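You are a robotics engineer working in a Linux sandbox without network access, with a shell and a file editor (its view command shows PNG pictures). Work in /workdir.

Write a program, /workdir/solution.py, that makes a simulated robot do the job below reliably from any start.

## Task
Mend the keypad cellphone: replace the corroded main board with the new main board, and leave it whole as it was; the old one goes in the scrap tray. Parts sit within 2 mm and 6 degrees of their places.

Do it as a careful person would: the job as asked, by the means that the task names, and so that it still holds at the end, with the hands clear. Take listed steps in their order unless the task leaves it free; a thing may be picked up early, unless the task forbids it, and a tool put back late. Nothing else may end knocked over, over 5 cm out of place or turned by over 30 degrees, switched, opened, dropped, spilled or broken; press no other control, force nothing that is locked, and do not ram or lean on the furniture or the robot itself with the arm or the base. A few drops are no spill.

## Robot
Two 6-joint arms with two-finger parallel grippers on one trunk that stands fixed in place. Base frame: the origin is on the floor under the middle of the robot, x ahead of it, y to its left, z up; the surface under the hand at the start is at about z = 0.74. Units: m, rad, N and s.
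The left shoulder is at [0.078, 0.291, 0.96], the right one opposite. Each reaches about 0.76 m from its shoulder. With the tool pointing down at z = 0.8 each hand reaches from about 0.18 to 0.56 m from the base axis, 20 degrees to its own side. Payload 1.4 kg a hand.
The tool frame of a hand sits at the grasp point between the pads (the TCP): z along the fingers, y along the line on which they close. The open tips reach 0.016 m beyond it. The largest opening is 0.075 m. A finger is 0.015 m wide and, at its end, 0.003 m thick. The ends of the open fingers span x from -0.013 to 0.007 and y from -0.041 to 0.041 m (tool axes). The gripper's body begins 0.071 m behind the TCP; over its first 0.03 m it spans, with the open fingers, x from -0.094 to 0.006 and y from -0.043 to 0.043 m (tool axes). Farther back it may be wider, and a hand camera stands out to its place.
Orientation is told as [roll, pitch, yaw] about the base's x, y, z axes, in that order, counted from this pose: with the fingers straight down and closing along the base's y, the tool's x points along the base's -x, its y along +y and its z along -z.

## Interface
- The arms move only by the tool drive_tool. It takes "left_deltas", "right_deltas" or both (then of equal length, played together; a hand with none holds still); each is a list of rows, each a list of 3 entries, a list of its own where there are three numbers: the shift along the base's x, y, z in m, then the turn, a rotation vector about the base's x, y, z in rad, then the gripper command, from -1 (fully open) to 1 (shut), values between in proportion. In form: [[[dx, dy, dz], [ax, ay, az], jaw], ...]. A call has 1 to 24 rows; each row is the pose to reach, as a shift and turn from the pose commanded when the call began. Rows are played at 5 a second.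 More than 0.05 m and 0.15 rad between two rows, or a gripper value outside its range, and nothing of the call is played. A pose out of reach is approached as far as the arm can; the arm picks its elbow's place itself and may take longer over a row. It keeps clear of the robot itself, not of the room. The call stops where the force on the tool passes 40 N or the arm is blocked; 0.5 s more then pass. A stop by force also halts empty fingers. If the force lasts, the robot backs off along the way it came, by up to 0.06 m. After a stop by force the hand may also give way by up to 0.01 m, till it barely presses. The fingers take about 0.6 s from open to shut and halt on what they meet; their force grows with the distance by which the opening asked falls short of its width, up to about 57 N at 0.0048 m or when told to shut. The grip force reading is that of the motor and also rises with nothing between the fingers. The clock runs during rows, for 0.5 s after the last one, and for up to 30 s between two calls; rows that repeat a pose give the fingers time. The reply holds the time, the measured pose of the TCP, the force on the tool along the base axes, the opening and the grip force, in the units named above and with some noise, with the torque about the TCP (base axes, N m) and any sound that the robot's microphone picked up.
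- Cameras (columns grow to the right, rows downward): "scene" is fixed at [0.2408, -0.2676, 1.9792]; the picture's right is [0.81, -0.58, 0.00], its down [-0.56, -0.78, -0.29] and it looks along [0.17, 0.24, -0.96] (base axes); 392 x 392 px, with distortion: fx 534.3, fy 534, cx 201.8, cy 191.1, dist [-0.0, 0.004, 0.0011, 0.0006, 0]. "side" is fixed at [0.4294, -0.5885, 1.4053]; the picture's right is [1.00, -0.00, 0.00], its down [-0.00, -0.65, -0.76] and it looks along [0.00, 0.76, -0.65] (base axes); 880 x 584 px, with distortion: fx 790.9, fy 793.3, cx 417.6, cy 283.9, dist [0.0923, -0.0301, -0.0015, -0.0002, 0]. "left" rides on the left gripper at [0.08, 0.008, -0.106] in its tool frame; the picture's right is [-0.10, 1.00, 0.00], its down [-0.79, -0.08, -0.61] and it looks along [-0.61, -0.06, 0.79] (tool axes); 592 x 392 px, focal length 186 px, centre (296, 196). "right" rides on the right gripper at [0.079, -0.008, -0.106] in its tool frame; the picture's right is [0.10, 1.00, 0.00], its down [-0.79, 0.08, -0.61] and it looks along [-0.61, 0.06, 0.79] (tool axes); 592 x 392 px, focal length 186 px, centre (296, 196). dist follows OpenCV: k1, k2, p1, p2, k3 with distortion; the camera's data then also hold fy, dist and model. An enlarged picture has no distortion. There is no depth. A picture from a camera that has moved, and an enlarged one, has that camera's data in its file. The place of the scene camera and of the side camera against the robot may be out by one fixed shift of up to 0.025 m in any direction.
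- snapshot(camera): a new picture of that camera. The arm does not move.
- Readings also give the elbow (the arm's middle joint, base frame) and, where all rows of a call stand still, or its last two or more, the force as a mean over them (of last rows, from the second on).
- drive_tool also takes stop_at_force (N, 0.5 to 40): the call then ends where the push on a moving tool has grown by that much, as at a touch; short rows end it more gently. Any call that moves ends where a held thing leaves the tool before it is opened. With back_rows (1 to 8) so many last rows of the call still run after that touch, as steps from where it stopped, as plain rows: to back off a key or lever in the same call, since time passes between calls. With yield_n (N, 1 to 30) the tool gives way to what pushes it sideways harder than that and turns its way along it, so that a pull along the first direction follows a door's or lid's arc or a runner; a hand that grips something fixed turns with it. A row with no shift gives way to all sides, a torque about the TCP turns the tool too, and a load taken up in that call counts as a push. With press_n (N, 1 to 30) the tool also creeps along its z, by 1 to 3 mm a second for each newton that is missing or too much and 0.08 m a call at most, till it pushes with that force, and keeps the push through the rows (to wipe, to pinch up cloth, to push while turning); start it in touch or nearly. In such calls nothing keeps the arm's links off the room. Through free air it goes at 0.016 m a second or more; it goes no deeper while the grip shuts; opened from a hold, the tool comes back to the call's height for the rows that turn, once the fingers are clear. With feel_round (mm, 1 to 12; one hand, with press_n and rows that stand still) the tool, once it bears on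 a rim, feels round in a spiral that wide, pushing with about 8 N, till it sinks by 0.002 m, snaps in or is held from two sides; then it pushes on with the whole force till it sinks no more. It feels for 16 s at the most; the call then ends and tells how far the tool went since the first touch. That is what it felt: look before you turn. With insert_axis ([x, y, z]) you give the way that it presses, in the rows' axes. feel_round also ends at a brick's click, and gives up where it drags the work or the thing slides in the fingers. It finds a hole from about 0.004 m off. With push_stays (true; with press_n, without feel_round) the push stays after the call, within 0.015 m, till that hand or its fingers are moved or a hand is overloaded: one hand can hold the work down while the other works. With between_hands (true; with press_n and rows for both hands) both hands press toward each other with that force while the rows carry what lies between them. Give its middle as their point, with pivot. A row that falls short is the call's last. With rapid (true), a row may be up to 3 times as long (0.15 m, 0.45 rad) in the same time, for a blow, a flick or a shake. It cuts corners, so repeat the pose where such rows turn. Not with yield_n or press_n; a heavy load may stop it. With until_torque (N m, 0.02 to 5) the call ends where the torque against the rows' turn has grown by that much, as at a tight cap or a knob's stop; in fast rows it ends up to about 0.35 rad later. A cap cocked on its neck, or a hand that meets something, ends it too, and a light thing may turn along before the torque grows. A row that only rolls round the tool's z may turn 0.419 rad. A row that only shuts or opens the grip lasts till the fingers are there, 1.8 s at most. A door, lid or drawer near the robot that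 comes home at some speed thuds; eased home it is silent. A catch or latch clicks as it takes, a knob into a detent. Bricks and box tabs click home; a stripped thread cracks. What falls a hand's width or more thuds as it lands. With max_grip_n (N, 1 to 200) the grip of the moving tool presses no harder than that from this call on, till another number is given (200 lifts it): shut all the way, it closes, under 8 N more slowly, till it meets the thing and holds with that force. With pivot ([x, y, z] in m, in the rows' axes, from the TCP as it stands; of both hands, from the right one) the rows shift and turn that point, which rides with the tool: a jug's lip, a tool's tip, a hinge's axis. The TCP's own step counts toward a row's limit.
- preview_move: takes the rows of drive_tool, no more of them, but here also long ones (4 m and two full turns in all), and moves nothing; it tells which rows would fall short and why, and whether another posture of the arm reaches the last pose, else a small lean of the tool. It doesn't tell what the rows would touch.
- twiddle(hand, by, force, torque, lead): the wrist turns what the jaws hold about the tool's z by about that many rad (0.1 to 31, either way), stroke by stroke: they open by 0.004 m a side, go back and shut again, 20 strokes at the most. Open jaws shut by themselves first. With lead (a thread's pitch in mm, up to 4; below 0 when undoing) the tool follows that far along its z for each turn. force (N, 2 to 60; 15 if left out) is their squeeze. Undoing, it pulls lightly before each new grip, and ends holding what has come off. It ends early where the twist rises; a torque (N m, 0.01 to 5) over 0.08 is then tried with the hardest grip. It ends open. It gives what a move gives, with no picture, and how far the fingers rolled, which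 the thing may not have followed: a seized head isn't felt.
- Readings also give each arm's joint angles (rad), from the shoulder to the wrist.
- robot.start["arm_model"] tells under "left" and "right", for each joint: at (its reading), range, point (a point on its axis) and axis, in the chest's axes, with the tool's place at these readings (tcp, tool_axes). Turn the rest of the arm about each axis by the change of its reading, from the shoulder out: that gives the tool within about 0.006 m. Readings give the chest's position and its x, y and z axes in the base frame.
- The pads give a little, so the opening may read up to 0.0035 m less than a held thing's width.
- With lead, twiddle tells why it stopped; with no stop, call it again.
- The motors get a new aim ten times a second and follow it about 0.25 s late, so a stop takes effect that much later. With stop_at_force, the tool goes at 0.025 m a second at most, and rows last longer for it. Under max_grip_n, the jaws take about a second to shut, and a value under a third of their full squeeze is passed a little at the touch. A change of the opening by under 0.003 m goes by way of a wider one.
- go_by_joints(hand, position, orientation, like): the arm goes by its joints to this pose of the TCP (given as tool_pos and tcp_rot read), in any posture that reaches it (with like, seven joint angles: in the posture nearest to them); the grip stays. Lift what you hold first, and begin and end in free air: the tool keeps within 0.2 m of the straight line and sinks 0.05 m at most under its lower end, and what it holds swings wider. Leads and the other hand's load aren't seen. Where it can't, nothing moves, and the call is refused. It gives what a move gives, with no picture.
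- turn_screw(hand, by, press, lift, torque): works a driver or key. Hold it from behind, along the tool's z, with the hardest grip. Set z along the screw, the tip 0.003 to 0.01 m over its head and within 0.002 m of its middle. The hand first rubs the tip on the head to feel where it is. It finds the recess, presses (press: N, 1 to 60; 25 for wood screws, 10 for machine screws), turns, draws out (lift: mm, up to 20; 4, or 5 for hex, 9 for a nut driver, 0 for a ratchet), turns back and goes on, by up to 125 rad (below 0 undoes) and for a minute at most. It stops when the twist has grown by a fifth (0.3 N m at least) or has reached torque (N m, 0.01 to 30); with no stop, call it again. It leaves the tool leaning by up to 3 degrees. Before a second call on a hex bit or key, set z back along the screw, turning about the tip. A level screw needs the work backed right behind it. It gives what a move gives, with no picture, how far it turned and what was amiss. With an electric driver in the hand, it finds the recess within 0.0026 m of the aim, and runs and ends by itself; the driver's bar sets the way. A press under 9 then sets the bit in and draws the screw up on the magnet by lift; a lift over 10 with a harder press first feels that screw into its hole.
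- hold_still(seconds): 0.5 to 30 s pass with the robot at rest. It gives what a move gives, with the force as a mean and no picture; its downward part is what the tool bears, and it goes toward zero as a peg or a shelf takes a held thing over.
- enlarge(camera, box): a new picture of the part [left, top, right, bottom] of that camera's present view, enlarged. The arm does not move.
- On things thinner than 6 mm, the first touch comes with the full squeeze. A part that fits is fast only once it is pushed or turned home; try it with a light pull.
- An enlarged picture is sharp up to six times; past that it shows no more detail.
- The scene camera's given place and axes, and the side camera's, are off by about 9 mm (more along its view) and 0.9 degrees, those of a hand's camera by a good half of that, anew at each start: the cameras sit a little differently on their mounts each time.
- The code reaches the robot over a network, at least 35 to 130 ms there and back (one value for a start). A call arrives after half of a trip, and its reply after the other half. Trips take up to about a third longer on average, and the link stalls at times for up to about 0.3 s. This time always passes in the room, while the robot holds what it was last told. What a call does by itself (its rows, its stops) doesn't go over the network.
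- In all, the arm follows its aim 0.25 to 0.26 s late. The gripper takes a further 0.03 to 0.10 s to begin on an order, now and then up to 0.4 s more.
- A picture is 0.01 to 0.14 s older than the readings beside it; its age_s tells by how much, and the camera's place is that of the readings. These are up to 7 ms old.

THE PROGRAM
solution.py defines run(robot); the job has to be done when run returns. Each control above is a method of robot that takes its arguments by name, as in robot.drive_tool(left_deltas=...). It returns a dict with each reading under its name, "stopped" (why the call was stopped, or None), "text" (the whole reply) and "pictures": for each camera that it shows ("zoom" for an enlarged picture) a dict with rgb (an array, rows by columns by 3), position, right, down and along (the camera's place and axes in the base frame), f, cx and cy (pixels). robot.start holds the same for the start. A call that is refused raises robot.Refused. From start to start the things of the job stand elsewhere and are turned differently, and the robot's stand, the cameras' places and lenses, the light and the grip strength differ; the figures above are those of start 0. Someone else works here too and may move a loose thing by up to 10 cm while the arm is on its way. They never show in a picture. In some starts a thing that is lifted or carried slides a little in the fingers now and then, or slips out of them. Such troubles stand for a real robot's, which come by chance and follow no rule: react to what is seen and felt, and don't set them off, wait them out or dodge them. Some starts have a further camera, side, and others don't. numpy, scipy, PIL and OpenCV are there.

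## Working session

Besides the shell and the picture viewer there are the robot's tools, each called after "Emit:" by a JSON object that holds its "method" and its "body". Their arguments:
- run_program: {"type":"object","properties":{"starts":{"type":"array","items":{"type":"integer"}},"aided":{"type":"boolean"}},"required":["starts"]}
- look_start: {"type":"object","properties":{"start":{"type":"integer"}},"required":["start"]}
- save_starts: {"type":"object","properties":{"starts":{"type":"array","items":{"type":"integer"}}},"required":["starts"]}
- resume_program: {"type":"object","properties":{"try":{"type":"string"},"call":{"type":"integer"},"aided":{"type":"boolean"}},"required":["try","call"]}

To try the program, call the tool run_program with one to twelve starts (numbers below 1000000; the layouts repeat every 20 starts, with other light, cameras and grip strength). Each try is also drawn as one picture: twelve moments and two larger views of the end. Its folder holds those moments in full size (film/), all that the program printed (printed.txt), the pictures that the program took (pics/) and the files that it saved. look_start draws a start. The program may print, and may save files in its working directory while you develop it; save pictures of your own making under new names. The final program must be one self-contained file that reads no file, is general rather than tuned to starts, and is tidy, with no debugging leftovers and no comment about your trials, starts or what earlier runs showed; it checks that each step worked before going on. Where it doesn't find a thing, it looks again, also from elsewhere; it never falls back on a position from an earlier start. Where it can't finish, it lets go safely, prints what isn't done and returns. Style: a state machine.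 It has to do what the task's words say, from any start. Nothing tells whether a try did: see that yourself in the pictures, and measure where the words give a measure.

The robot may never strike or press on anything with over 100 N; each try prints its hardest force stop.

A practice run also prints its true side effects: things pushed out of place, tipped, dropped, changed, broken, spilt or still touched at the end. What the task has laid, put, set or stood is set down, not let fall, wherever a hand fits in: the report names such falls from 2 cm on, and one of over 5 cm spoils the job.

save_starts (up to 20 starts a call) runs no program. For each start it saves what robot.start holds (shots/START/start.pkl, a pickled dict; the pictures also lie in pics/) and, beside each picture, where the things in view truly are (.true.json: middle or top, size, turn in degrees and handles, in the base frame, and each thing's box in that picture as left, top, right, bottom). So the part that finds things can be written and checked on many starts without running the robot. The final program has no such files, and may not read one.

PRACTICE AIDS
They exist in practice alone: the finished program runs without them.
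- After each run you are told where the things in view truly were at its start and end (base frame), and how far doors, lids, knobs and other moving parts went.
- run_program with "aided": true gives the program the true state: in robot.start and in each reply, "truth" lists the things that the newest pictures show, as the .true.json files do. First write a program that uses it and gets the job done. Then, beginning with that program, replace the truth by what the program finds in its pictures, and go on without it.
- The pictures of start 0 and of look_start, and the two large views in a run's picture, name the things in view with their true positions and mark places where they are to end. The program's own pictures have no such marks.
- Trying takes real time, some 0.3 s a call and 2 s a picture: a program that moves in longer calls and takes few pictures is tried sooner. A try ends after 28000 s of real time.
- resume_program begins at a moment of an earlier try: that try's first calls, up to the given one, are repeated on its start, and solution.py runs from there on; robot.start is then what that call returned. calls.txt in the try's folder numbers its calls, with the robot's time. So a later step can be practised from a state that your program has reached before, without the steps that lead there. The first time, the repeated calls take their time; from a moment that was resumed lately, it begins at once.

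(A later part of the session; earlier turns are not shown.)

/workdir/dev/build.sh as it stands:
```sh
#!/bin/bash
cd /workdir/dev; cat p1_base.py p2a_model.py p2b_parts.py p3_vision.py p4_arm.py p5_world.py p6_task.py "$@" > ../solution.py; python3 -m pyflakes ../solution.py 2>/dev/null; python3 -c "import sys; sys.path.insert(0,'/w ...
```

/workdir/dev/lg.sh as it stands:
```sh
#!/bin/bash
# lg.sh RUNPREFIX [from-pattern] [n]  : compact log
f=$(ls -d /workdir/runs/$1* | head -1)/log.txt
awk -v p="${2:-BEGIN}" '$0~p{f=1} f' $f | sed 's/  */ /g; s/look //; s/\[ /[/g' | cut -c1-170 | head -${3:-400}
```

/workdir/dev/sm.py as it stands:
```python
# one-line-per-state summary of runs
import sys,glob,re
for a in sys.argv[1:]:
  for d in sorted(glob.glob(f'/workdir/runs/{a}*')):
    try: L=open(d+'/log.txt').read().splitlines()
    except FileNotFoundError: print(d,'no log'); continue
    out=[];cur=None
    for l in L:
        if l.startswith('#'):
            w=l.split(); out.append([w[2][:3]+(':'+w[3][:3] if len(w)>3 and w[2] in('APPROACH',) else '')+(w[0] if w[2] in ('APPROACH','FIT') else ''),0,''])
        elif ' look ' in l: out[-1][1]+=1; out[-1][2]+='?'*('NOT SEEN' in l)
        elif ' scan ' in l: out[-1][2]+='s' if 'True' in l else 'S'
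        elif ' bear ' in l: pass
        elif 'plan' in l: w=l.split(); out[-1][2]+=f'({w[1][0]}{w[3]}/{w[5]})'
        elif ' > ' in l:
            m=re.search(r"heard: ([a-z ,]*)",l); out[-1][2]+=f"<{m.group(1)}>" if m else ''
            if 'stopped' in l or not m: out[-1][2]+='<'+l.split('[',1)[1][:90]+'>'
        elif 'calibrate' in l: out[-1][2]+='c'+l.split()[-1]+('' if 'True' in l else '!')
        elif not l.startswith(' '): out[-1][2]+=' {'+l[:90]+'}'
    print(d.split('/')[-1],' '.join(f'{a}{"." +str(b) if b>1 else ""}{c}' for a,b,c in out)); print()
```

```bash
cd /workdir/dev; mkdir -p v7; cp p*.py v7/; python3 sm.py '033*93' | cut -c1-2500; grep -h -A0 "plan right" /workdir/runs/033_start{62,82,102,122}/log.txt | head; ./lg.sh 033_start93 "SLIP" 12 | cut -c1-150
```

```text
033_start93 BEGss APP:cov#10(l90/0)c0.89/102 REA.4 GRI CAR.2<pop> SET REL APP:fra#54(l90/0) REA.3 GRI CAR<pop> {SLIP [-77.7  16.   62.8]} {carry: the inner frame slipped out of the fingers} REC SEE?SSSSs APP:fra#93(l90/0)?SSSSSSSSs APP:fra#120(l90/0)?s SEE?s APP:fra#131(l90/0) REA.5 GRI CAR.2 SET REL SEE?SSSSSSSSSSS APP:old#207(r90/45)c0.86/98 REA.3 GRI CAR.2s SET REL INSss APP:new#254(r90/36) REA.3 GRI CAR.3 FIT#288.8 SET PRE REL APP:new#312(l90/0) APP:fra#316(l90/0) REA.4 GRI CAR.3 FIT#343.3 SET.2 PRE<snap> REL SEE?SSSSs APP:fra#376(l90/0) APP:spk#379(l-90/3)?SSSSs APP:spk#397(l-90/3)?SSSSs APP:spk#416(l-90/3)?SSSSs APP:spk#434(l-90/3)?SSSSs APP:spk#453(l-90/3)?SSSSs APP:spk#471(l-90/3)?SSSSs APP:spk#489(l-90/3)?SSSSs APP:spk#507(l-90/3)?SSSSs APP:spk#525(l-90/3)?SSSSSSs APP:spk#547(l90/9)?SSSSs APP:spk#566(l90/9)?SSSSs APP:spk#585(l90/9)?SSSSs APP:spk#605(l90/9)?SSSSs APP:spk#624(l90/9)?SSSSs APP:spk#643(l90/9)?SSSSs APP:spk#662(l90/9)?SSSSs APP:spk#681(l90/9)?SSSSs APP:spk#700(l90/9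)?SSSSs APP:spk#719(l90/9)?SSSSs APP:spk#739(l90/9)?SSSSs APP:spk#757(l90/9)?SSSSs APP:spk#776(l90/9)?SSSSs APP:spk#794(l90/9)?SSSSs APP:spk#814(l90/9)?SSSSs APP:spk#833(l90/9)?SSSSs APP:spk#853(l90/9)?SSSSs APP:spk#872(l90/9)?SSSSs APP:spk#891(l90/9)?SSSSs APP:spk#910(l90/9)?SSSSs APP:spk#929(l90/9)?SSSSs APP:spk#948(l90/9)?SSSSs APP:spk#967(l90/9)?SSSSs APP:spk#986(l90/9)?SSSSs APP:spk#1006(l90/9)?SSSSs APP:spk#1025(l90/9)?SSSSs APP:spk#1044(l90/9)?SSSSs APP:spk#1064(l90/9)?SSSSs APP:spk#1084(l90/9)?SSSSs APP:spk#1104(l90/9)?SSSSs APP:spk#1121(l90/9)?SSSSs APP:spk#1140(l90/9)?SSSSs APP:spk#1159(l90/12)?SSSSs APP:spk#1178(l90/9)?SSSSs APP:spk#1197(l90/9)?SSSSs APP:spk#1216(l90/9)?SSSSs APP:spk#1235(l90/12)?SSSSs APP:spk#1254(l90/12)?SSSSs APP:spk#1273(l90/12)?SSSSs APP:spk#1292(l90/12)?SSSSs APP:spk#1312(l90/12)?SSSSs APP:spk#1331(l90/12)?SSSSs APP:spk#1350(l90/12)?SSSSs APP:spk#1370(l90/12)?SSSSs APP:spk#1389(l90/12)?SSSSs APP:spk#1409(l90/12)?SSSSs APP:spk#1428(l90/12)?SSSSs APP:spk#1447(l90/12)?SSSSs APP:spk#1466(l90/12)?SSSSs APP:spk#1485(l90/12)?SSSSs APP:spk#1504(l90/12)?SSSSs APP:spk#1523(l90/12)?SSSSs APP:spk#1543(l90/12)?SSSs APP:spk#1560(l0/0)?s REA {reach: the left hand can't reach so far} REC APP:spk#1568(r180/33)SSSSSSs APP:spk#1589(l90/9)?SSSSs GIV {Not in place: loudspeaker, back cover}

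  plan right yaw 90 pitch 48 room [0.28, 0.16] 12 0.0
--
  plan right yaw 90 pitch 48 room [0.24, 0.14] 12 0.0
--
  plan right yaw 90 pitch 54 room [0.1] 12 0.0
--
  plan right yaw 90 pitch 51 room [0.35, 0.12] 12 0.0
--
  plan right yaw 90 pitch 48 room [0.28, 0.21] 12 0.0
--
SLIP [-77.7 16. 62.8]
carry: the inner frame slipped out of the fingers
#76 t=81 RECOVER frame clear
#78 t=83 SEEK frame clear
 #80 frame b0.68/177 p0.16/51 [-77.7 1. 0. 0. 0. 0.1] tool [-0.2 14.3 55.4] lag 4 Fz -2.3 NOT SEEN
 #82 scan left frame False 0.45/121 [-77.7 1. 0. 0. 0. 0.1]
 #86 scan left frame False 0.41/41 [-77.7 1. 0. 0. 0. 0.1]
 #89 scan scene frame False 0.60/144 [-77.7 1. 0. 0. 0. 0.1]
 #91 scan side frame False 0.33/85 [-77.7 1. 0. 0. 0. 0.1]
 #93 scan scene frame True 0.60/145 [-45.8 0. 10.6 -0.2 -32.7 0.5]
#93 t=97 APPROACH frame clear
 plan left yaw 90 pitch 0 room [0.65] 12 -0.0
```

View /workdir/runs/033_start93/film.png

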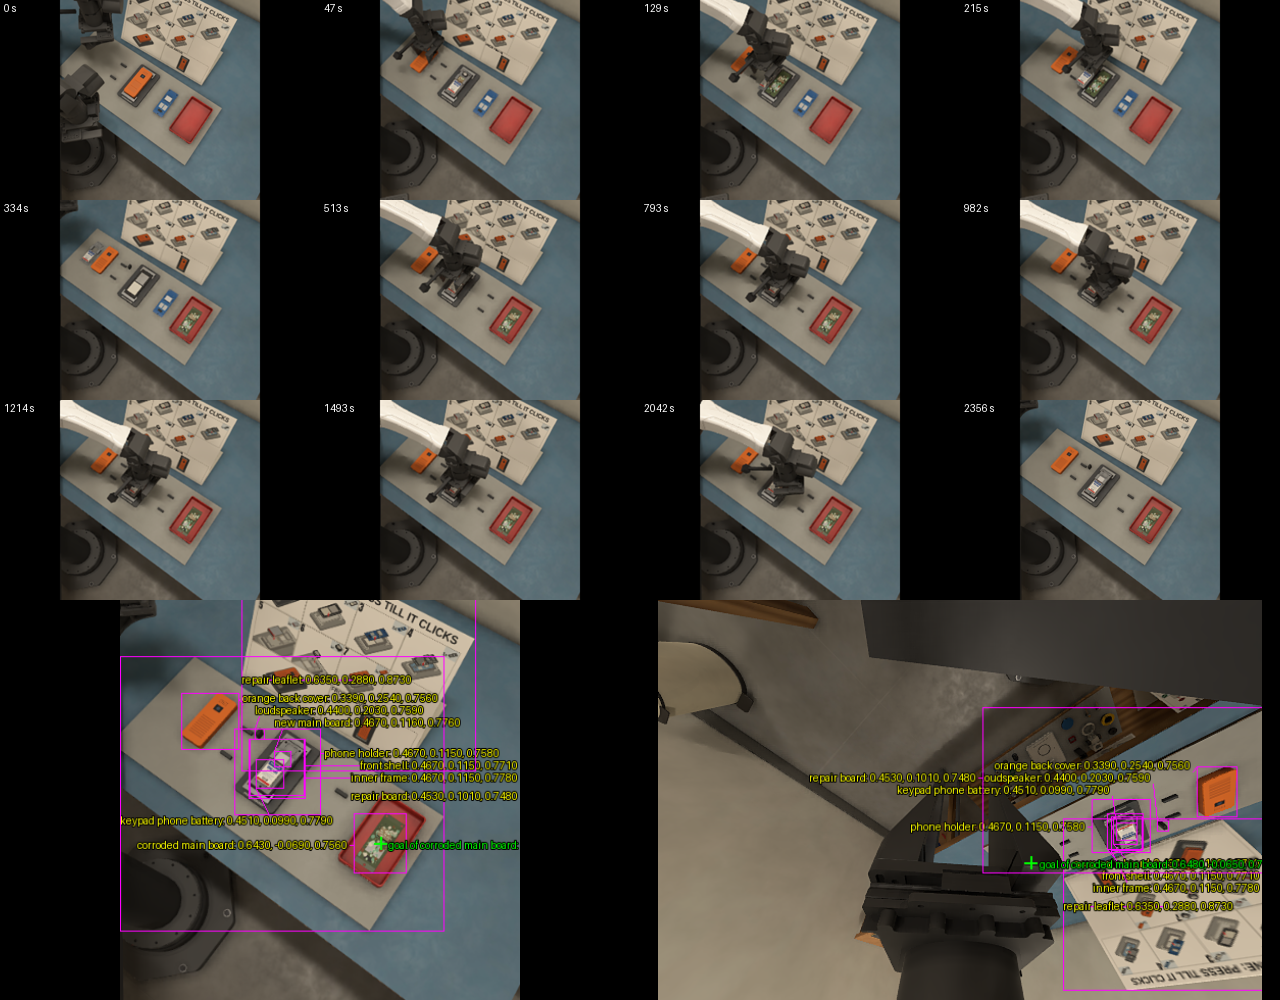

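```bash
cd /workdir/dev; grep -c "held thing left" /workdir/runs/03[0-3]*/log.txt | grep -v ":0"; ./build.sh dbg.py
```

```text
/workdir/runs/031_start66/log.txt:1
/workdir/runs/032_start42/log.txt:1
/workdir/runs/032_start44/log.txt:1
/workdir/runs/032_start62/log.txt:3
/workdir/runs/033_start102/log.txt:1
/workdir/runs/033_start122/log.txt:1
```

Emit:
{"method": "run_program", "body": {"starts": [72,73,74,75,76,77,78,79,80,81,83,85]}}

```text
start 72: the program ran to its end; ended at 338 s after 327 calls; force stops 0; side effects: none; picture: runs/034_start72/film.png
truly, at the start (base frame, m): new main board middle [0.598, -0.015, 0.76], turned -45.0 degrees; front shell middle [0.503, 0.08, 0.771], turned -45.0 degrees; orange back cover middle [0.503, 0.08, 0.78], turned -45.0 degrees; scrap top [0.683, -0.1, 0.752], turned -45.0 degrees; phone holder middle [0.503, 0.08, 0.758], turned -45.0 degrees; repair board middle [0.489, 0.066, 0.748], turned -45.0 degrees; repair leaflet middle [0.671, 0.249, 0.873], turned -42.0 degrees; scrap tray middle [0.683, -0.1, 0.76], turned -45.0 degrees
truly, at the end (base frame, m): new main board middle [0.503, 0.08, 0.776], turned -45.0 degrees; keypad phone battery middle [0.487, 0.064, 0.779], turned -45.0 degrees; loudspeaker middle [0.534, 0.112, 0.78], turned -45.0 degrees; front shell middle [0.503, 0.08, 0.771], turned -45.0 degrees; inner frame middle [0.503, 0.08, 0.778], turned -45.0 degrees; orange back cover middle [0.503, 0.08, 0.78], turned -45.0 degrees; corroded main board middle [0.679, -0.104, 0.756], turned -45.0 degrees; scrap top [0.683, -0.1, 0.752], turned -45.0 degrees; phone holder middle [0.503, 0.08, 0.758], turned -45.0 degrees; repair board middle [0.489, 0.066, 0.748],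 turned -45.0 degrees
The phone has its new main board and is closed; the corroded

start 73: the program ran to its end; ended at 346 s after 347 calls; force stops 0; side effects: none; picture: runs/034_start73/film.png
truly, at the start (base frame, m): new main board middle [0.563, 0.02, 0.76], turned -45.0 degrees; front shell middle [0.467, 0.115, 0.771], turned -45.0 degrees; orange back cover middle [0.467, 0.115, 0.78], turned -45.0 degrees; scrap top [0.648, -0.065, 0.752], turned -45.0 degrees; phone holder middle [0.467, 0.115, 0.758], turned -45.0 degrees; repair board middle [0.453, 0.101, 0.748], turned -45.0 degrees; repair leaflet middle [0.635, 0.288, 0.873], turned -43.0 degrees; scrap tray middle [0.648, -0.065, 0.76], turned -45.0 degrees
truly, at the end (base frame, m): new main board middle [0.467, 0.116, 0.776], turned -45.0 degrees; keypad phone battery middle [0.451, 0.099, 0.779], turned -45.0 degrees; loudspeaker middle [0.499, 0.147, 0.78], turned -46.0 degrees; front shell middle [0.467, 0.115, 0.771], turned -45.0 degrees; inner frame middle [0.467, 0.115, 0.778], turned -45.0 degrees; orange back cover middle [0.467, 0.115, 0.78], turned -45.0 degrees; corroded main board middle [0.643, -0.068, 0.756], turned -45.0 degrees; scrap top [0.648, -0.065, 0.752], turned -45.0 degrees; phone holder middle [0.467, 0.115, 0.758], turned -45.0 degrees; repair board middle [0.453, 0.101, 0.748], turned -45.0 degrees; repair leaflet middle [0.635, 0.288, 0.873], turned -43.0 degrees
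The phone has its new main board and is closed; the corroded

start 74: the program ran to its end; ended at 311 s after 315 calls; force stops 0; side effects: none; picture: runs/034_start74/film.png
truly, at the start (base frame, m): new main board middle [0.528, -0.015, 0.76], turned -45.0 degrees; front shell middle [0.432, 0.08, 0.771], turned -45.0 degrees; orange back cover middle [0.432, 0.08, 0.78], turned -45.0 degrees; scrap top [0.612, -0.1, 0.752], turned -45.0 degrees; phone holder middle [0.432, 0.08, 0.758], turned -45.0 degrees; repair board middle [0.418, 0.066, 0.748], turned -45.0 degrees; repair leaflet middle [0.602, 0.248, 0.873], turned -43.0 degrees; scrap tray middle [0.612, -0.1, 0.76], turned -45.0 degrees
truly, at the end (base frame, m): new main board middle [0.432, 0.081, 0.776], turned -45.0 degrees; keypad phone battery middle [0.416, 0.064, 0.779], turned -45.0 degrees; loudspeaker middle [0.464, 0.112, 0.78], turned -45.0 degrees; front shell middle [0.432, 0.08, 0.771], turned -45.0 degrees; inner frame middle [0.432, 0.08, 0.778], turned -45.0 degrees; orange back cover middle [0.432, 0.08, 0.78], turned -45.0 degrees; corroded main board middle [0.608, -0.101, 0.756], turned -45.0 degrees; scrap top [0.612, -0.1, 0.752], turned -45.0 degrees; phone holder middle [0.432, 0.08, 0.758], turned -45.0 degrees; repair board middle [0.418, 0.066, 0.748], turned -45.0 degrees; repair leaflet middle [0.602, 0.248, 0.873], turned -43.0 degrees
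The phone has its new main board and is closed; the corroded

start 75: the program ran to its end; ended at 359 s after 338 calls; force stops 0; side effects: none; picture: runs/034_start75/film.png
truly, at the start (base frame, m): new main board middle [0.563, -0.051, 0.76], turned -45.0 degrees; front shell middle [0.467, 0.045, 0.771], turned -45.0 degrees; orange back cover middle [0.467, 0.045, 0.78], turned -45.0 degrees; scrap top [0.648, -0.136, 0.752], turned -45.0 degrees; repair board middle [0.453, 0.03, 0.748], turned -45.0 degrees; phone holder middle [0.467, 0.045, 0.758], turned -45.0 degrees; repair leaflet middle [0.622, 0.22, 0.873], turned -47.0 degrees; scrap tray middle [0.648, -0.136, 0.76], turned -45.0 degrees
truly, at the end (base frame, m): new main board middle [0.468, 0.045, 0.776], turned -45.0 degrees; keypad phone battery middle [0.451, 0.028, 0.779], turned -45.0 degrees; loudspeaker middle [0.499, 0.077, 0.78], turned -45.0 degrees; front shell middle [0.468, 0.045, 0.771], turned -45.0 degrees; inner frame middle [0.468, 0.045, 0.778], turned -45.0 degrees; orange back cover middle [0.468, 0.045, 0.78], turned -45.0 degrees; corroded main board middle [0.644, -0.139, 0.756], turned -45.0 degrees; scrap top [0.648, -0.136, 0.752], turned -45.0 degrees; repair leaflet middle [0.622, 0.22, 0.873], turned -47.0 degrees; phone holder middle [0.468, 0.045, 0.758], turned -45.0 degrees; repair board middle [0.453, 0.03, 0.748], turned -45.0 degrees
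truly, parts that move: return box right front ear turns from 90 (shut) to 0 (open) degrees: -0 at the start, -0 to -0 on the way, -0 at the end; return box right side turns from 90 (shut) to 0 (open) degrees: 0 at the start, 0 to 0 on the way, 0 at the end
The phone has its new main board and is closed; the corroded

start 76: the program ran to its end; ended at 319 s after 324 calls; force stops 0; side effects: none; picture: runs/034_start76/film.png
truly, at the start (base frame, m): new main board middle [0.563, 0.091, 0.76], turned -45.0 degrees; front shell middle [0.467, 0.186, 0.771], turned -45.0 degrees; orange back cover middle [0.467, 0.186, 0.78], turned -45.0 degrees; scrap top [0.648, 0.006, 0.752], turned -45.0 degrees; phone holder middle [0.467, 0.186, 0.758], turned -45.0 degrees; repair board middle [0.453, 0.172, 0.748], turned -45.0 degrees; repair leaflet middle [0.642, 0.351, 0.873], turned -44.0 degrees
truly, at the end (base frame, m): new main board middle [0.467, 0.187, 0.776], turned -45.0 degrees; keypad phone battery middle [0.451, 0.17, 0.779], turned -45.0 degrees; loudspeaker middle [0.499, 0.218, 0.78], turned -45.0 degrees; front shell middle [0.467, 0.186, 0.771], turned -45.0 degrees; inner frame middle [0.467, 0.186, 0.778], turned -45.0 degrees; orange back cover middle [0.467, 0.186, 0.78], turned -45.0 degrees; corroded main board middle [0.636, -0.003, 0.756], turned -45.0 degrees; scrap top [0.648, 0.006, 0.752], turned -45.0 degrees; phone holder middle [0.467, 0.186, 0.758], turned -45.0 degrees; repair board middle [0.453, 0.172, 0.748], turned -45.0 degrees; repair leaflet middle [0.642, 0.351, 0.873], turned -44.0 degrees
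The phone has its new main board and is closed; the corroded

start 77: the program ran to its end; ended at 316 s after 320 calls; force stops 0; side effects: none; picture: runs/034_start77/film.png
truly, at the start (base frame, m): new main board middle [0.528, -0.016, 0.76], turned -45.0 degrees; front shell middle [0.432, 0.08, 0.771], turned -45.0 degrees; orange back cover middle [0.432, 0.08, 0.78], turned -45.0 degrees; scrap top [0.612, -0.1, 0.752], turned -45.0 degrees; phone holder middle [0.432, 0.08, 0.758], turned -45.0 degrees; repair board middle [0.418, 0.066, 0.748], turned -45.0 degrees; repair leaflet middle [0.597, 0.246, 0.873], turned -43.0 degrees; scrap tray middle [0.612, -0.1, 0.76], turned -45.0 degrees
truly, at the end (base frame, m): new main board middle [0.432, 0.08, 0.776], turned -45.0 degrees; keypad phone battery middle [0.416, 0.064, 0.779], turned -45.0 degrees; loudspeaker middle [0.464, 0.112, 0.78], turned -45.0 degrees; front shell middle [0.432, 0.08, 0.771], turned -45.0 degrees; inner frame middle [0.432, 0.08, 0.778], turned -45.0 degrees; orange back cover middle [0.432, 0.08, 0.78], turned -45.0 degrees; corroded main board middle [0.609, -0.102, 0.756], turned -45.0 degrees; scrap top [0.612, -0.1, 0.752], turned -45.0 degrees; phone holder middle [0.432, 0.08, 0.758], turned -45.0 degrees; repair board middle [0.418, 0.066, 0.748], turned -45.0 degrees; repair leaflet middle [0.597, 0.246, 0.873], turned -43.0 degrees
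The phone has its new main board and is closed; the corroded

start 78: the program ran to its end; ended at 306 s after 306 calls; force stops 0; side effects: none; picture: runs/034_start78/film.png
truly, at the start (base frame, m): new main board middle [0.492, 0.02, 0.76], turned -45.0 degrees; front shell middle [0.397, 0.115, 0.771], turned -45.0 degrees; orange back cover middle [0.397, 0.115, 0.78], turned -45.0 degrees; scrap top [0.577, -0.065, 0.752], turned -45.0 degrees; phone holder middle [0.397, 0.115, 0.758], turned -45.0 degrees; repair board middle [0.383, 0.101, 0.748], turned -45.0 degrees; repair leaflet middle [0.554, 0.296, 0.873], turned -43.0 degrees; scrap tray middle [0.577, -0.065, 0.76], turned -45.0 degrees
truly, at the end (base frame, m): new main board middle [0.397, 0.116, 0.776], turned -45.0 degrees; keypad phone battery middle [0.38, 0.099, 0.779], turned -45.0 degrees; loudspeaker middle [0.429, 0.147, 0.78], turned -45.0 degrees; front shell middle [0.397, 0.115, 0.771], turned -45.0 degrees; inner frame middle [0.397, 0.115, 0.778], turned -45.0 degrees; orange back cover middle [0.397, 0.115, 0.78], turned -45.0 degrees; corroded main board middle [0.574, -0.069, 0.756], turned -46.0 degrees; scrap top [0.577, -0.065, 0.752], turned -45.0 degrees; phone holder middle [0.397, 0.115, 0.758], turned -45.0 degrees; repair leaflet middle [0.554, 0.296, 0.873], turned -43.0 degrees; repair board middle [0.383, 0.101, 0.748], turned -45.0 degrees
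truly, parts that move: return box right front ear turns from 90 (shut) to 0 (open) degrees: -0 at the start, -0 to -0 on the way, -0 at the end; return box right side turns from 90 (shut) to 0 (open) degrees: 0 at the start, 0 to 0 on the way, 0 at the end
The phone has its new main board and is closed; the corroded

start 79: the program ran to its end; ended at 304 s after 319 calls; force stops 0; side effects: none; picture: runs/034_start79/film.png
truly, at the start (base frame, m): new main board middle [0.492, 0.02, 0.76], turned -45.0 degrees; front shell middle [0.397, 0.115, 0.771], turned -45.0 degrees; orange back cover middle [0.397, 0.115, 0.78], turned -45.0 degrees; scrap top [0.577, -0.065, 0.752], turned -45.0 degrees; phone holder middle [0.397, 0.115, 0.758], turned -45.0 degrees; repair board middle [0.383, 0.101, 0.748], turned -45.0 degrees; scrap tray middle [0.577, -0.065, 0.76], turned -45.0 degrees; repair leaflet middle [0.564, 0.275, 0.873], turned -46.0 degrees
truly, at the end (base frame, m): new main board middle [0.397, 0.115, 0.776], turned -45.0 degrees; keypad phone battery middle [0.38, 0.099, 0.779], turned -45.0 degrees; loudspeaker middle [0.428, 0.147, 0.78], turned -45.0 degrees; front shell middle [0.397, 0.115, 0.771], turned -45.0 degrees; inner frame middle [0.397, 0.115, 0.778], turned -45.0 degrees; orange back cover middle [0.397, 0.115, 0.78], turned -45.0 degrees; corroded main board middle [0.573, -0.065, 0.756], turned -45.0 degrees; scrap top [0.577, -0.065, 0.752], turned -45.0 degrees; phone holder middle [0.397, 0.115, 0.758], turned -45.0 degrees; repair board middle [0.383, 0.101, 0.748], turned -45.0 degrees; repair leaflet middle [0.564, 0.275, 0.873], turned -46.0 degrees
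The phone has its new main board and is closed; the corroded

start 80: the program ran to its end; ended at 302 s after 306 calls; force stops 0; side effects: none; picture: runs/034_start80/film.png
truly, at the start (base frame, m): new main board middle [0.528, -0.015, 0.76], turned -45.0 degrees; front shell middle [0.432, 0.08, 0.771], turned -45.0 degrees; orange back cover middle [0.432, 0.08, 0.78], turned -45.0 degrees; scrap top [0.571, -0.101, 0.752], turned 133.0 degrees; phone holder middle [0.432, 0.08, 0.758], turned -45.0 degrees; repair board middle [0.418, 0.066, 0.748], turned -45.0 degrees; scrap tray middle [0.571, -0.101, 0.76], turned 133.0 degrees; repair leaflet middle [0.599, 0.252, 0.873], turned -45.0 degrees
truly, at the end (base frame, m): new main board middle [0.432, 0.08, 0.776], turned -45.0 degrees; keypad phone battery middle [0.416, 0.064, 0.779], turned -45.0 degrees; loudspeaker middle [0.464, 0.112, 0.78], turned -45.0 degrees; front shell middle [0.432, 0.08, 0.771], turned -45.0 degrees; inner frame middle [0.432, 0.08, 0.778], turned -45.0 degrees; orange back cover middle [0.432, 0.08, 0.78], turned -45.0 degrees; corroded main board middle [0.565, -0.109, 0.756], turned -47.0 degrees; scrap top [0.571, -0.101, 0.752], turned 133.0 degrees; phone holder middle [0.432, 0.08, 0.758], turned -45.0 degrees; repair board middle [0.418, 0.066, 0.748], turned -45.0 degrees; repair leaflet middle [0.599, 0.252, 0.873], turned -45.0 degrees
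The phone has its new main board and is closed; the corroded

start 81: the program ran to its end; ended at 303 s after 311 calls; force stops 0; side effects: none; picture: runs/034_start81/film.png
truly, at the start (base frame, m): new main board middle [0.528, -0.016, 0.76], turned -45.0 degrees; front shell middle [0.432, 0.08, 0.771], turned -45.0 degrees; orange back cover middle [0.432, 0.08, 0.78], turned -45.0 degrees; scrap top [0.612, -0.1, 0.752], turned -45.0 degrees; phone holder middle [0.432, 0.08, 0.758], turned -45.0 degrees; repair board middle [0.418, 0.066, 0.748], turned -45.0 degrees; scrap tray middle [0.612, -0.1, 0.76], turned -45.0 degrees; repair leaflet middle [0.607, 0.247, 0.873], turned -49.0 degrees
truly, at the end (base frame, m): new main board middle [0.432, 0.08, 0.776], turned -45.0 degrees; keypad phone battery middle [0.416, 0.064, 0.779], turned -45.0 degrees; loudspeaker middle [0.464, 0.112, 0.78], turned -45.0 degrees; front shell middle [0.432, 0.08, 0.771], turned -45.0 degrees; inner frame middle [0.432, 0.08, 0.778], turned -45.0 degrees; orange back cover middle [0.432, 0.08, 0.78], turned -45.0 degrees; corroded main board middle [0.607, -0.103, 0.756], turned -45.0 degrees; scrap top [0.612, -0.1, 0.752], turned -45.0 degrees; phone holder middle [0.432, 0.08, 0.758], turned -45.0 degrees; repair board middle [0.418, 0.066, 0.748], turned -45.0 degrees; repair leaflet middle [0.607, 0.247, 0.873], turned -49.0 degrees
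The phone has its new main board and is closed; the corroded

start 83: the program ran to its end; ended at 327 s after 333 calls; force stops 0; side effects: none; picture: runs/034_start83/film.png
truly, at the start (base frame, m): new main board middle [0.528, -0.016, 0.76], turned -45.0 degrees; front shell middle [0.432, 0.08, 0.771], turned -45.0 degrees; orange back cover middle [0.432, 0.08, 0.78], turned -45.0 degrees; scrap top [0.612, -0.1, 0.752], turned -45.0 degrees; phone holder middle [0.432, 0.08, 0.758], turned -45.0 degrees; repair board middle [0.418, 0.066, 0.748], turned -45.0 degrees; repair leaflet middle [0.598, 0.246, 0.873], turned -45.0 degrees; scrap tray middle [0.612, -0.1, 0.76], turned -45.0 degrees
truly, at the end (base frame, m): new main board middle [0.432, 0.08, 0.776], turned -45.0 degrees; keypad phone battery middle [0.415, 0.064, 0.779], turned -45.0 degrees; loudspeaker middle [0.464, 0.112, 0.78], turned -45.0 degrees; front shell middle [0.432, 0.08, 0.771], turned -45.0 degrees; inner frame middle [0.432, 0.08, 0.778], turned -45.0 degrees; orange back cover middle [0.432, 0.08, 0.78], turned -45.0 degrees; corroded main board middle [0.608, -0.102, 0.756], turned -45.0 degrees; scrap top [0.612, -0.1, 0.752], turned -45.0 degrees; phone holder middle [0.432, 0.08, 0.758], turned -45.0 degrees; repair board middle [0.418, 0.066, 0.748], turned -45.0 degrees; repair leaflet middle [0.598, 0.246, 0.873], turned -45.0 degrees
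The phone has its new main board and is closed; the corroded

start 85: the program ran to its end; ended at 300 s after 310 calls; force stops 0; side effects: none; picture: runs/034_start85/film.png
truly, at the start (base frame, m): new main board middle [0.457, 0.055, 0.76], turned -45.0 degrees; front shell middle [0.361, 0.151, 0.771], turned -45.0 degrees; orange back cover middle [0.361, 0.151, 0.78], turned -45.0 degrees; scrap top [0.542, -0.03, 0.752], turned -45.0 degrees; phone holder middle [0.361, 0.151, 0.758], turned -45.0 degrees; repair board middle [0.347, 0.136, 0.748], turned -45.0 degrees; repair leaflet middle [0.512, 0.332, 0.873], turned -45.0 degrees; scrap tray middle [0.542, -0.03, 0.76], turned -45.0 degrees
truly, at the end (base frame, m): new main board middle [0.361, 0.151, 0.776], turned -45.0 degrees; keypad phone battery middle [0.345, 0.135, 0.779], turned -45.0 degrees; loudspeaker middle [0.393, 0.182, 0.78], turned -45.0 degrees; front shell middle [0.361, 0.151, 0.771], turned -45.0 degrees; inner frame middle [0.361, 0.151, 0.778], turned -46.0 degrees; orange back cover middle [0.361, 0.151, 0.78], turned -45.0 degrees; corroded main board middle [0.537, -0.034, 0.756], turned -45.0 degrees; scrap top [0.542, -0.03, 0.752], turned -45.0 degrees; repair leaflet middle [0.512, 0.332, 0.873], turned -45.0 degrees; phone holder middle [0.361, 0.151, 0.758], turned -45.0 degrees; repair board middle [0.347, 0.136, 0.748], turned -45.0 degrees
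The phone has its new main board and is closed; the corroded
```

```bash
cd /workdir/dev; for r in 031_start66 032_start42 032_start44 033_start102 033_start122; do echo $r; grep -B2 -A7 "held thing left" /workdir/runs/$r/log.txt | sed 's/  */ /g' | cut -c1-140; done; python3 sm.py 034 | grep -o '^034_start[0-9]*\|[A-Z]*[:a-z#0-9(/)]*[?S]\{1,\}[sS]*\b\|{[a-z][^}]*}' | grep -v "^[A-Z]*S$" | tr '\n' ' '
```

```text
031_start66
 #389 look frame b0.93/218 p0.92/282 [-68.6 0.8 44. -0.3 0.1 0.4] tool [ 0.2 15. 5.1] lag 3 Fz 1.9 
 #390 below ['0.91/201']
 #391 > left ['stopped in row 4 (left hand): the held thing left the tool; the commanded pose is now the measured one'] F [2.1, -0.6, -1.0]
carry: the inner frame slipped out of the fingers
#391 t=427 RECOVER frame fit
#393 t=430 SEEK frame fit
 #394 look frame b0.77/175 p0.36/115 [ 0.1 2.2 0.9 0. 0. -0.6] tool [-0.4 13.6 31.3] lag 3 Fz 0.3 NOT SEEN
 #396 scan left frame False 0.38/77 [-0.5 2.9 25.5 0. 0. -0.6]
 #400 scan left frame True 0.87/106 [-51. 12.1 9.6 0.7 -27.6 1.1]
 #401 muster ['spk'] ['1.00/77', '0.00/0'] 
032_start42
 #33 > left ['heard: pop'] F [7.1, -3.1, -1.0]
 #35 look cover b0.86/149 p1.00/162 [-0.5 0.4 23. 0. 0.5 -0. ] tool [-0. 0.6 5.4] lag 4 Fz -1.2 
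 #36 > left ['stopped in row 11 (left hand): the held thing left the tool; the commanded pose is now the measured one'] F [5.5, 0.4, -2.0]
carry: the back cover slipped out of the fingers
#36 t=40 RECOVER cover clear
#38 t=42 SEEK cover clear
 #40 look cover b0.75/211 p0.96/173 [-144.9 7.1 3.2 0.1 -8.3 -1.5] tool [-8.7 3.1 53.3] lag 4 Fz -1.4 
#40 t=42 APPROACH cover clear
 plan left yaw 90 pitch 0 room [1.06, 0.98] 12 0.0
 #44 look cover b0.86/211 p0.99/188 [-144.9 7.1 3.4 0.1 -8.9 -1.5] tool [ 6.7 0.6 38.7] lag -1 Fz 0.9 
032_start44
 #336 look cover b0.82/175 p0.99/165 [-65.7 1.3 43.8 0.3 -1.1 0.4] tool [ 0. -0.1 9.5] lag 1 Fz 0.4 
 #339 below ['0.97/141', '0.97/107', '0.00/0']
 #340 > left ['stopped in row 4 (left hand): the held thing left the tool; the commanded pose is now the measured one'] F [3.1, -0.7, 0.9]
carry: the back cover slipped out of the fingers
#340 t=334 RECOVER cover fit
#342 t=336 SEEK cover fit
 #343 look cover b0.91/176 p1.00/178 [-12.3 0.2 2.9 0.3 -17.5 -0.5] tool [18.6 -2.2 25.8] lag 1 Fz -0.8 
#343 t=336 APPROACH cover fit
 plan left yaw 90 pitch 0 room [0.76, 0.84] 12 0.0
 #346 look cover b0.87/224 p0.97/182 [-12.4 0.3 2.8 0.4 -17.9 -0.5] tool [10.5 -0.3 36.3] lag 0 Fz -1.2 
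033_start102
 inject ('fra', 'fit') after 55 mm
#275 t=346 CARRY frame fit
 #276 > left ['stopped in row 7 (left hand): the held thing left the tool; the commanded pose is now the measured one'] F [-1.7, 0.2, 2.3]
carry: the inner frame slipped out of the fingers
#276 t=349 RECOVER frame fit
#279 t=352 SEEK frame fit
 #281 look frame b0.84/241 p0.90/295 [-112.5 1.3 6.6 0.1 0.2 -0.1] tool [-0.2 15.9 51.3] lag 4 Fz -2.4 
 #282 muster [] ['0.98/126', '0.87/81'] 
#282 t=352 APPROACH frame fit
 plan left yaw 90 pitch 3 room [0.8, 0.26] 12 -0.0
033_start122
#106 t=112 CARRY frame clear
 #107 > left ['heard: pop'] F [10.0, -1.9, -2.5]
 #108 > left ['stopped in row 1 (left hand): the held thing left the tool; the commanded pose is now the measured one'] F [-8.4, 1.4, 0.5]
carry: the inner frame slipped out of the fingers
#108 t=116 RECOVER frame clear
#111 t=120 SEEK frame clear
 #112 look frame b0.74/180 p0.86/295 [ 0.2 1.8 6.3 2.9 -0.5 -0.3] tool [-0.5 13.9 26.2] lag 3 Fz -1.2 
 #113 muster [] ['1.00/131', '0.83/78'] 
#113 t=120 APPROACH frame clear
 plan left yaw 90 pitch 3 room [0.29, 0.8] 12 -0.0
034_start72 INSss 034_start73 INSss 034_start74 INSss 034_start75 INSss 034_start76 3?s INSss 034_start77 INSss 034_start78 INSss 034_start79 INSss 034_start80 INSss 034_start81 INSss 034_start83 INSss 034_start85 INSss 
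```

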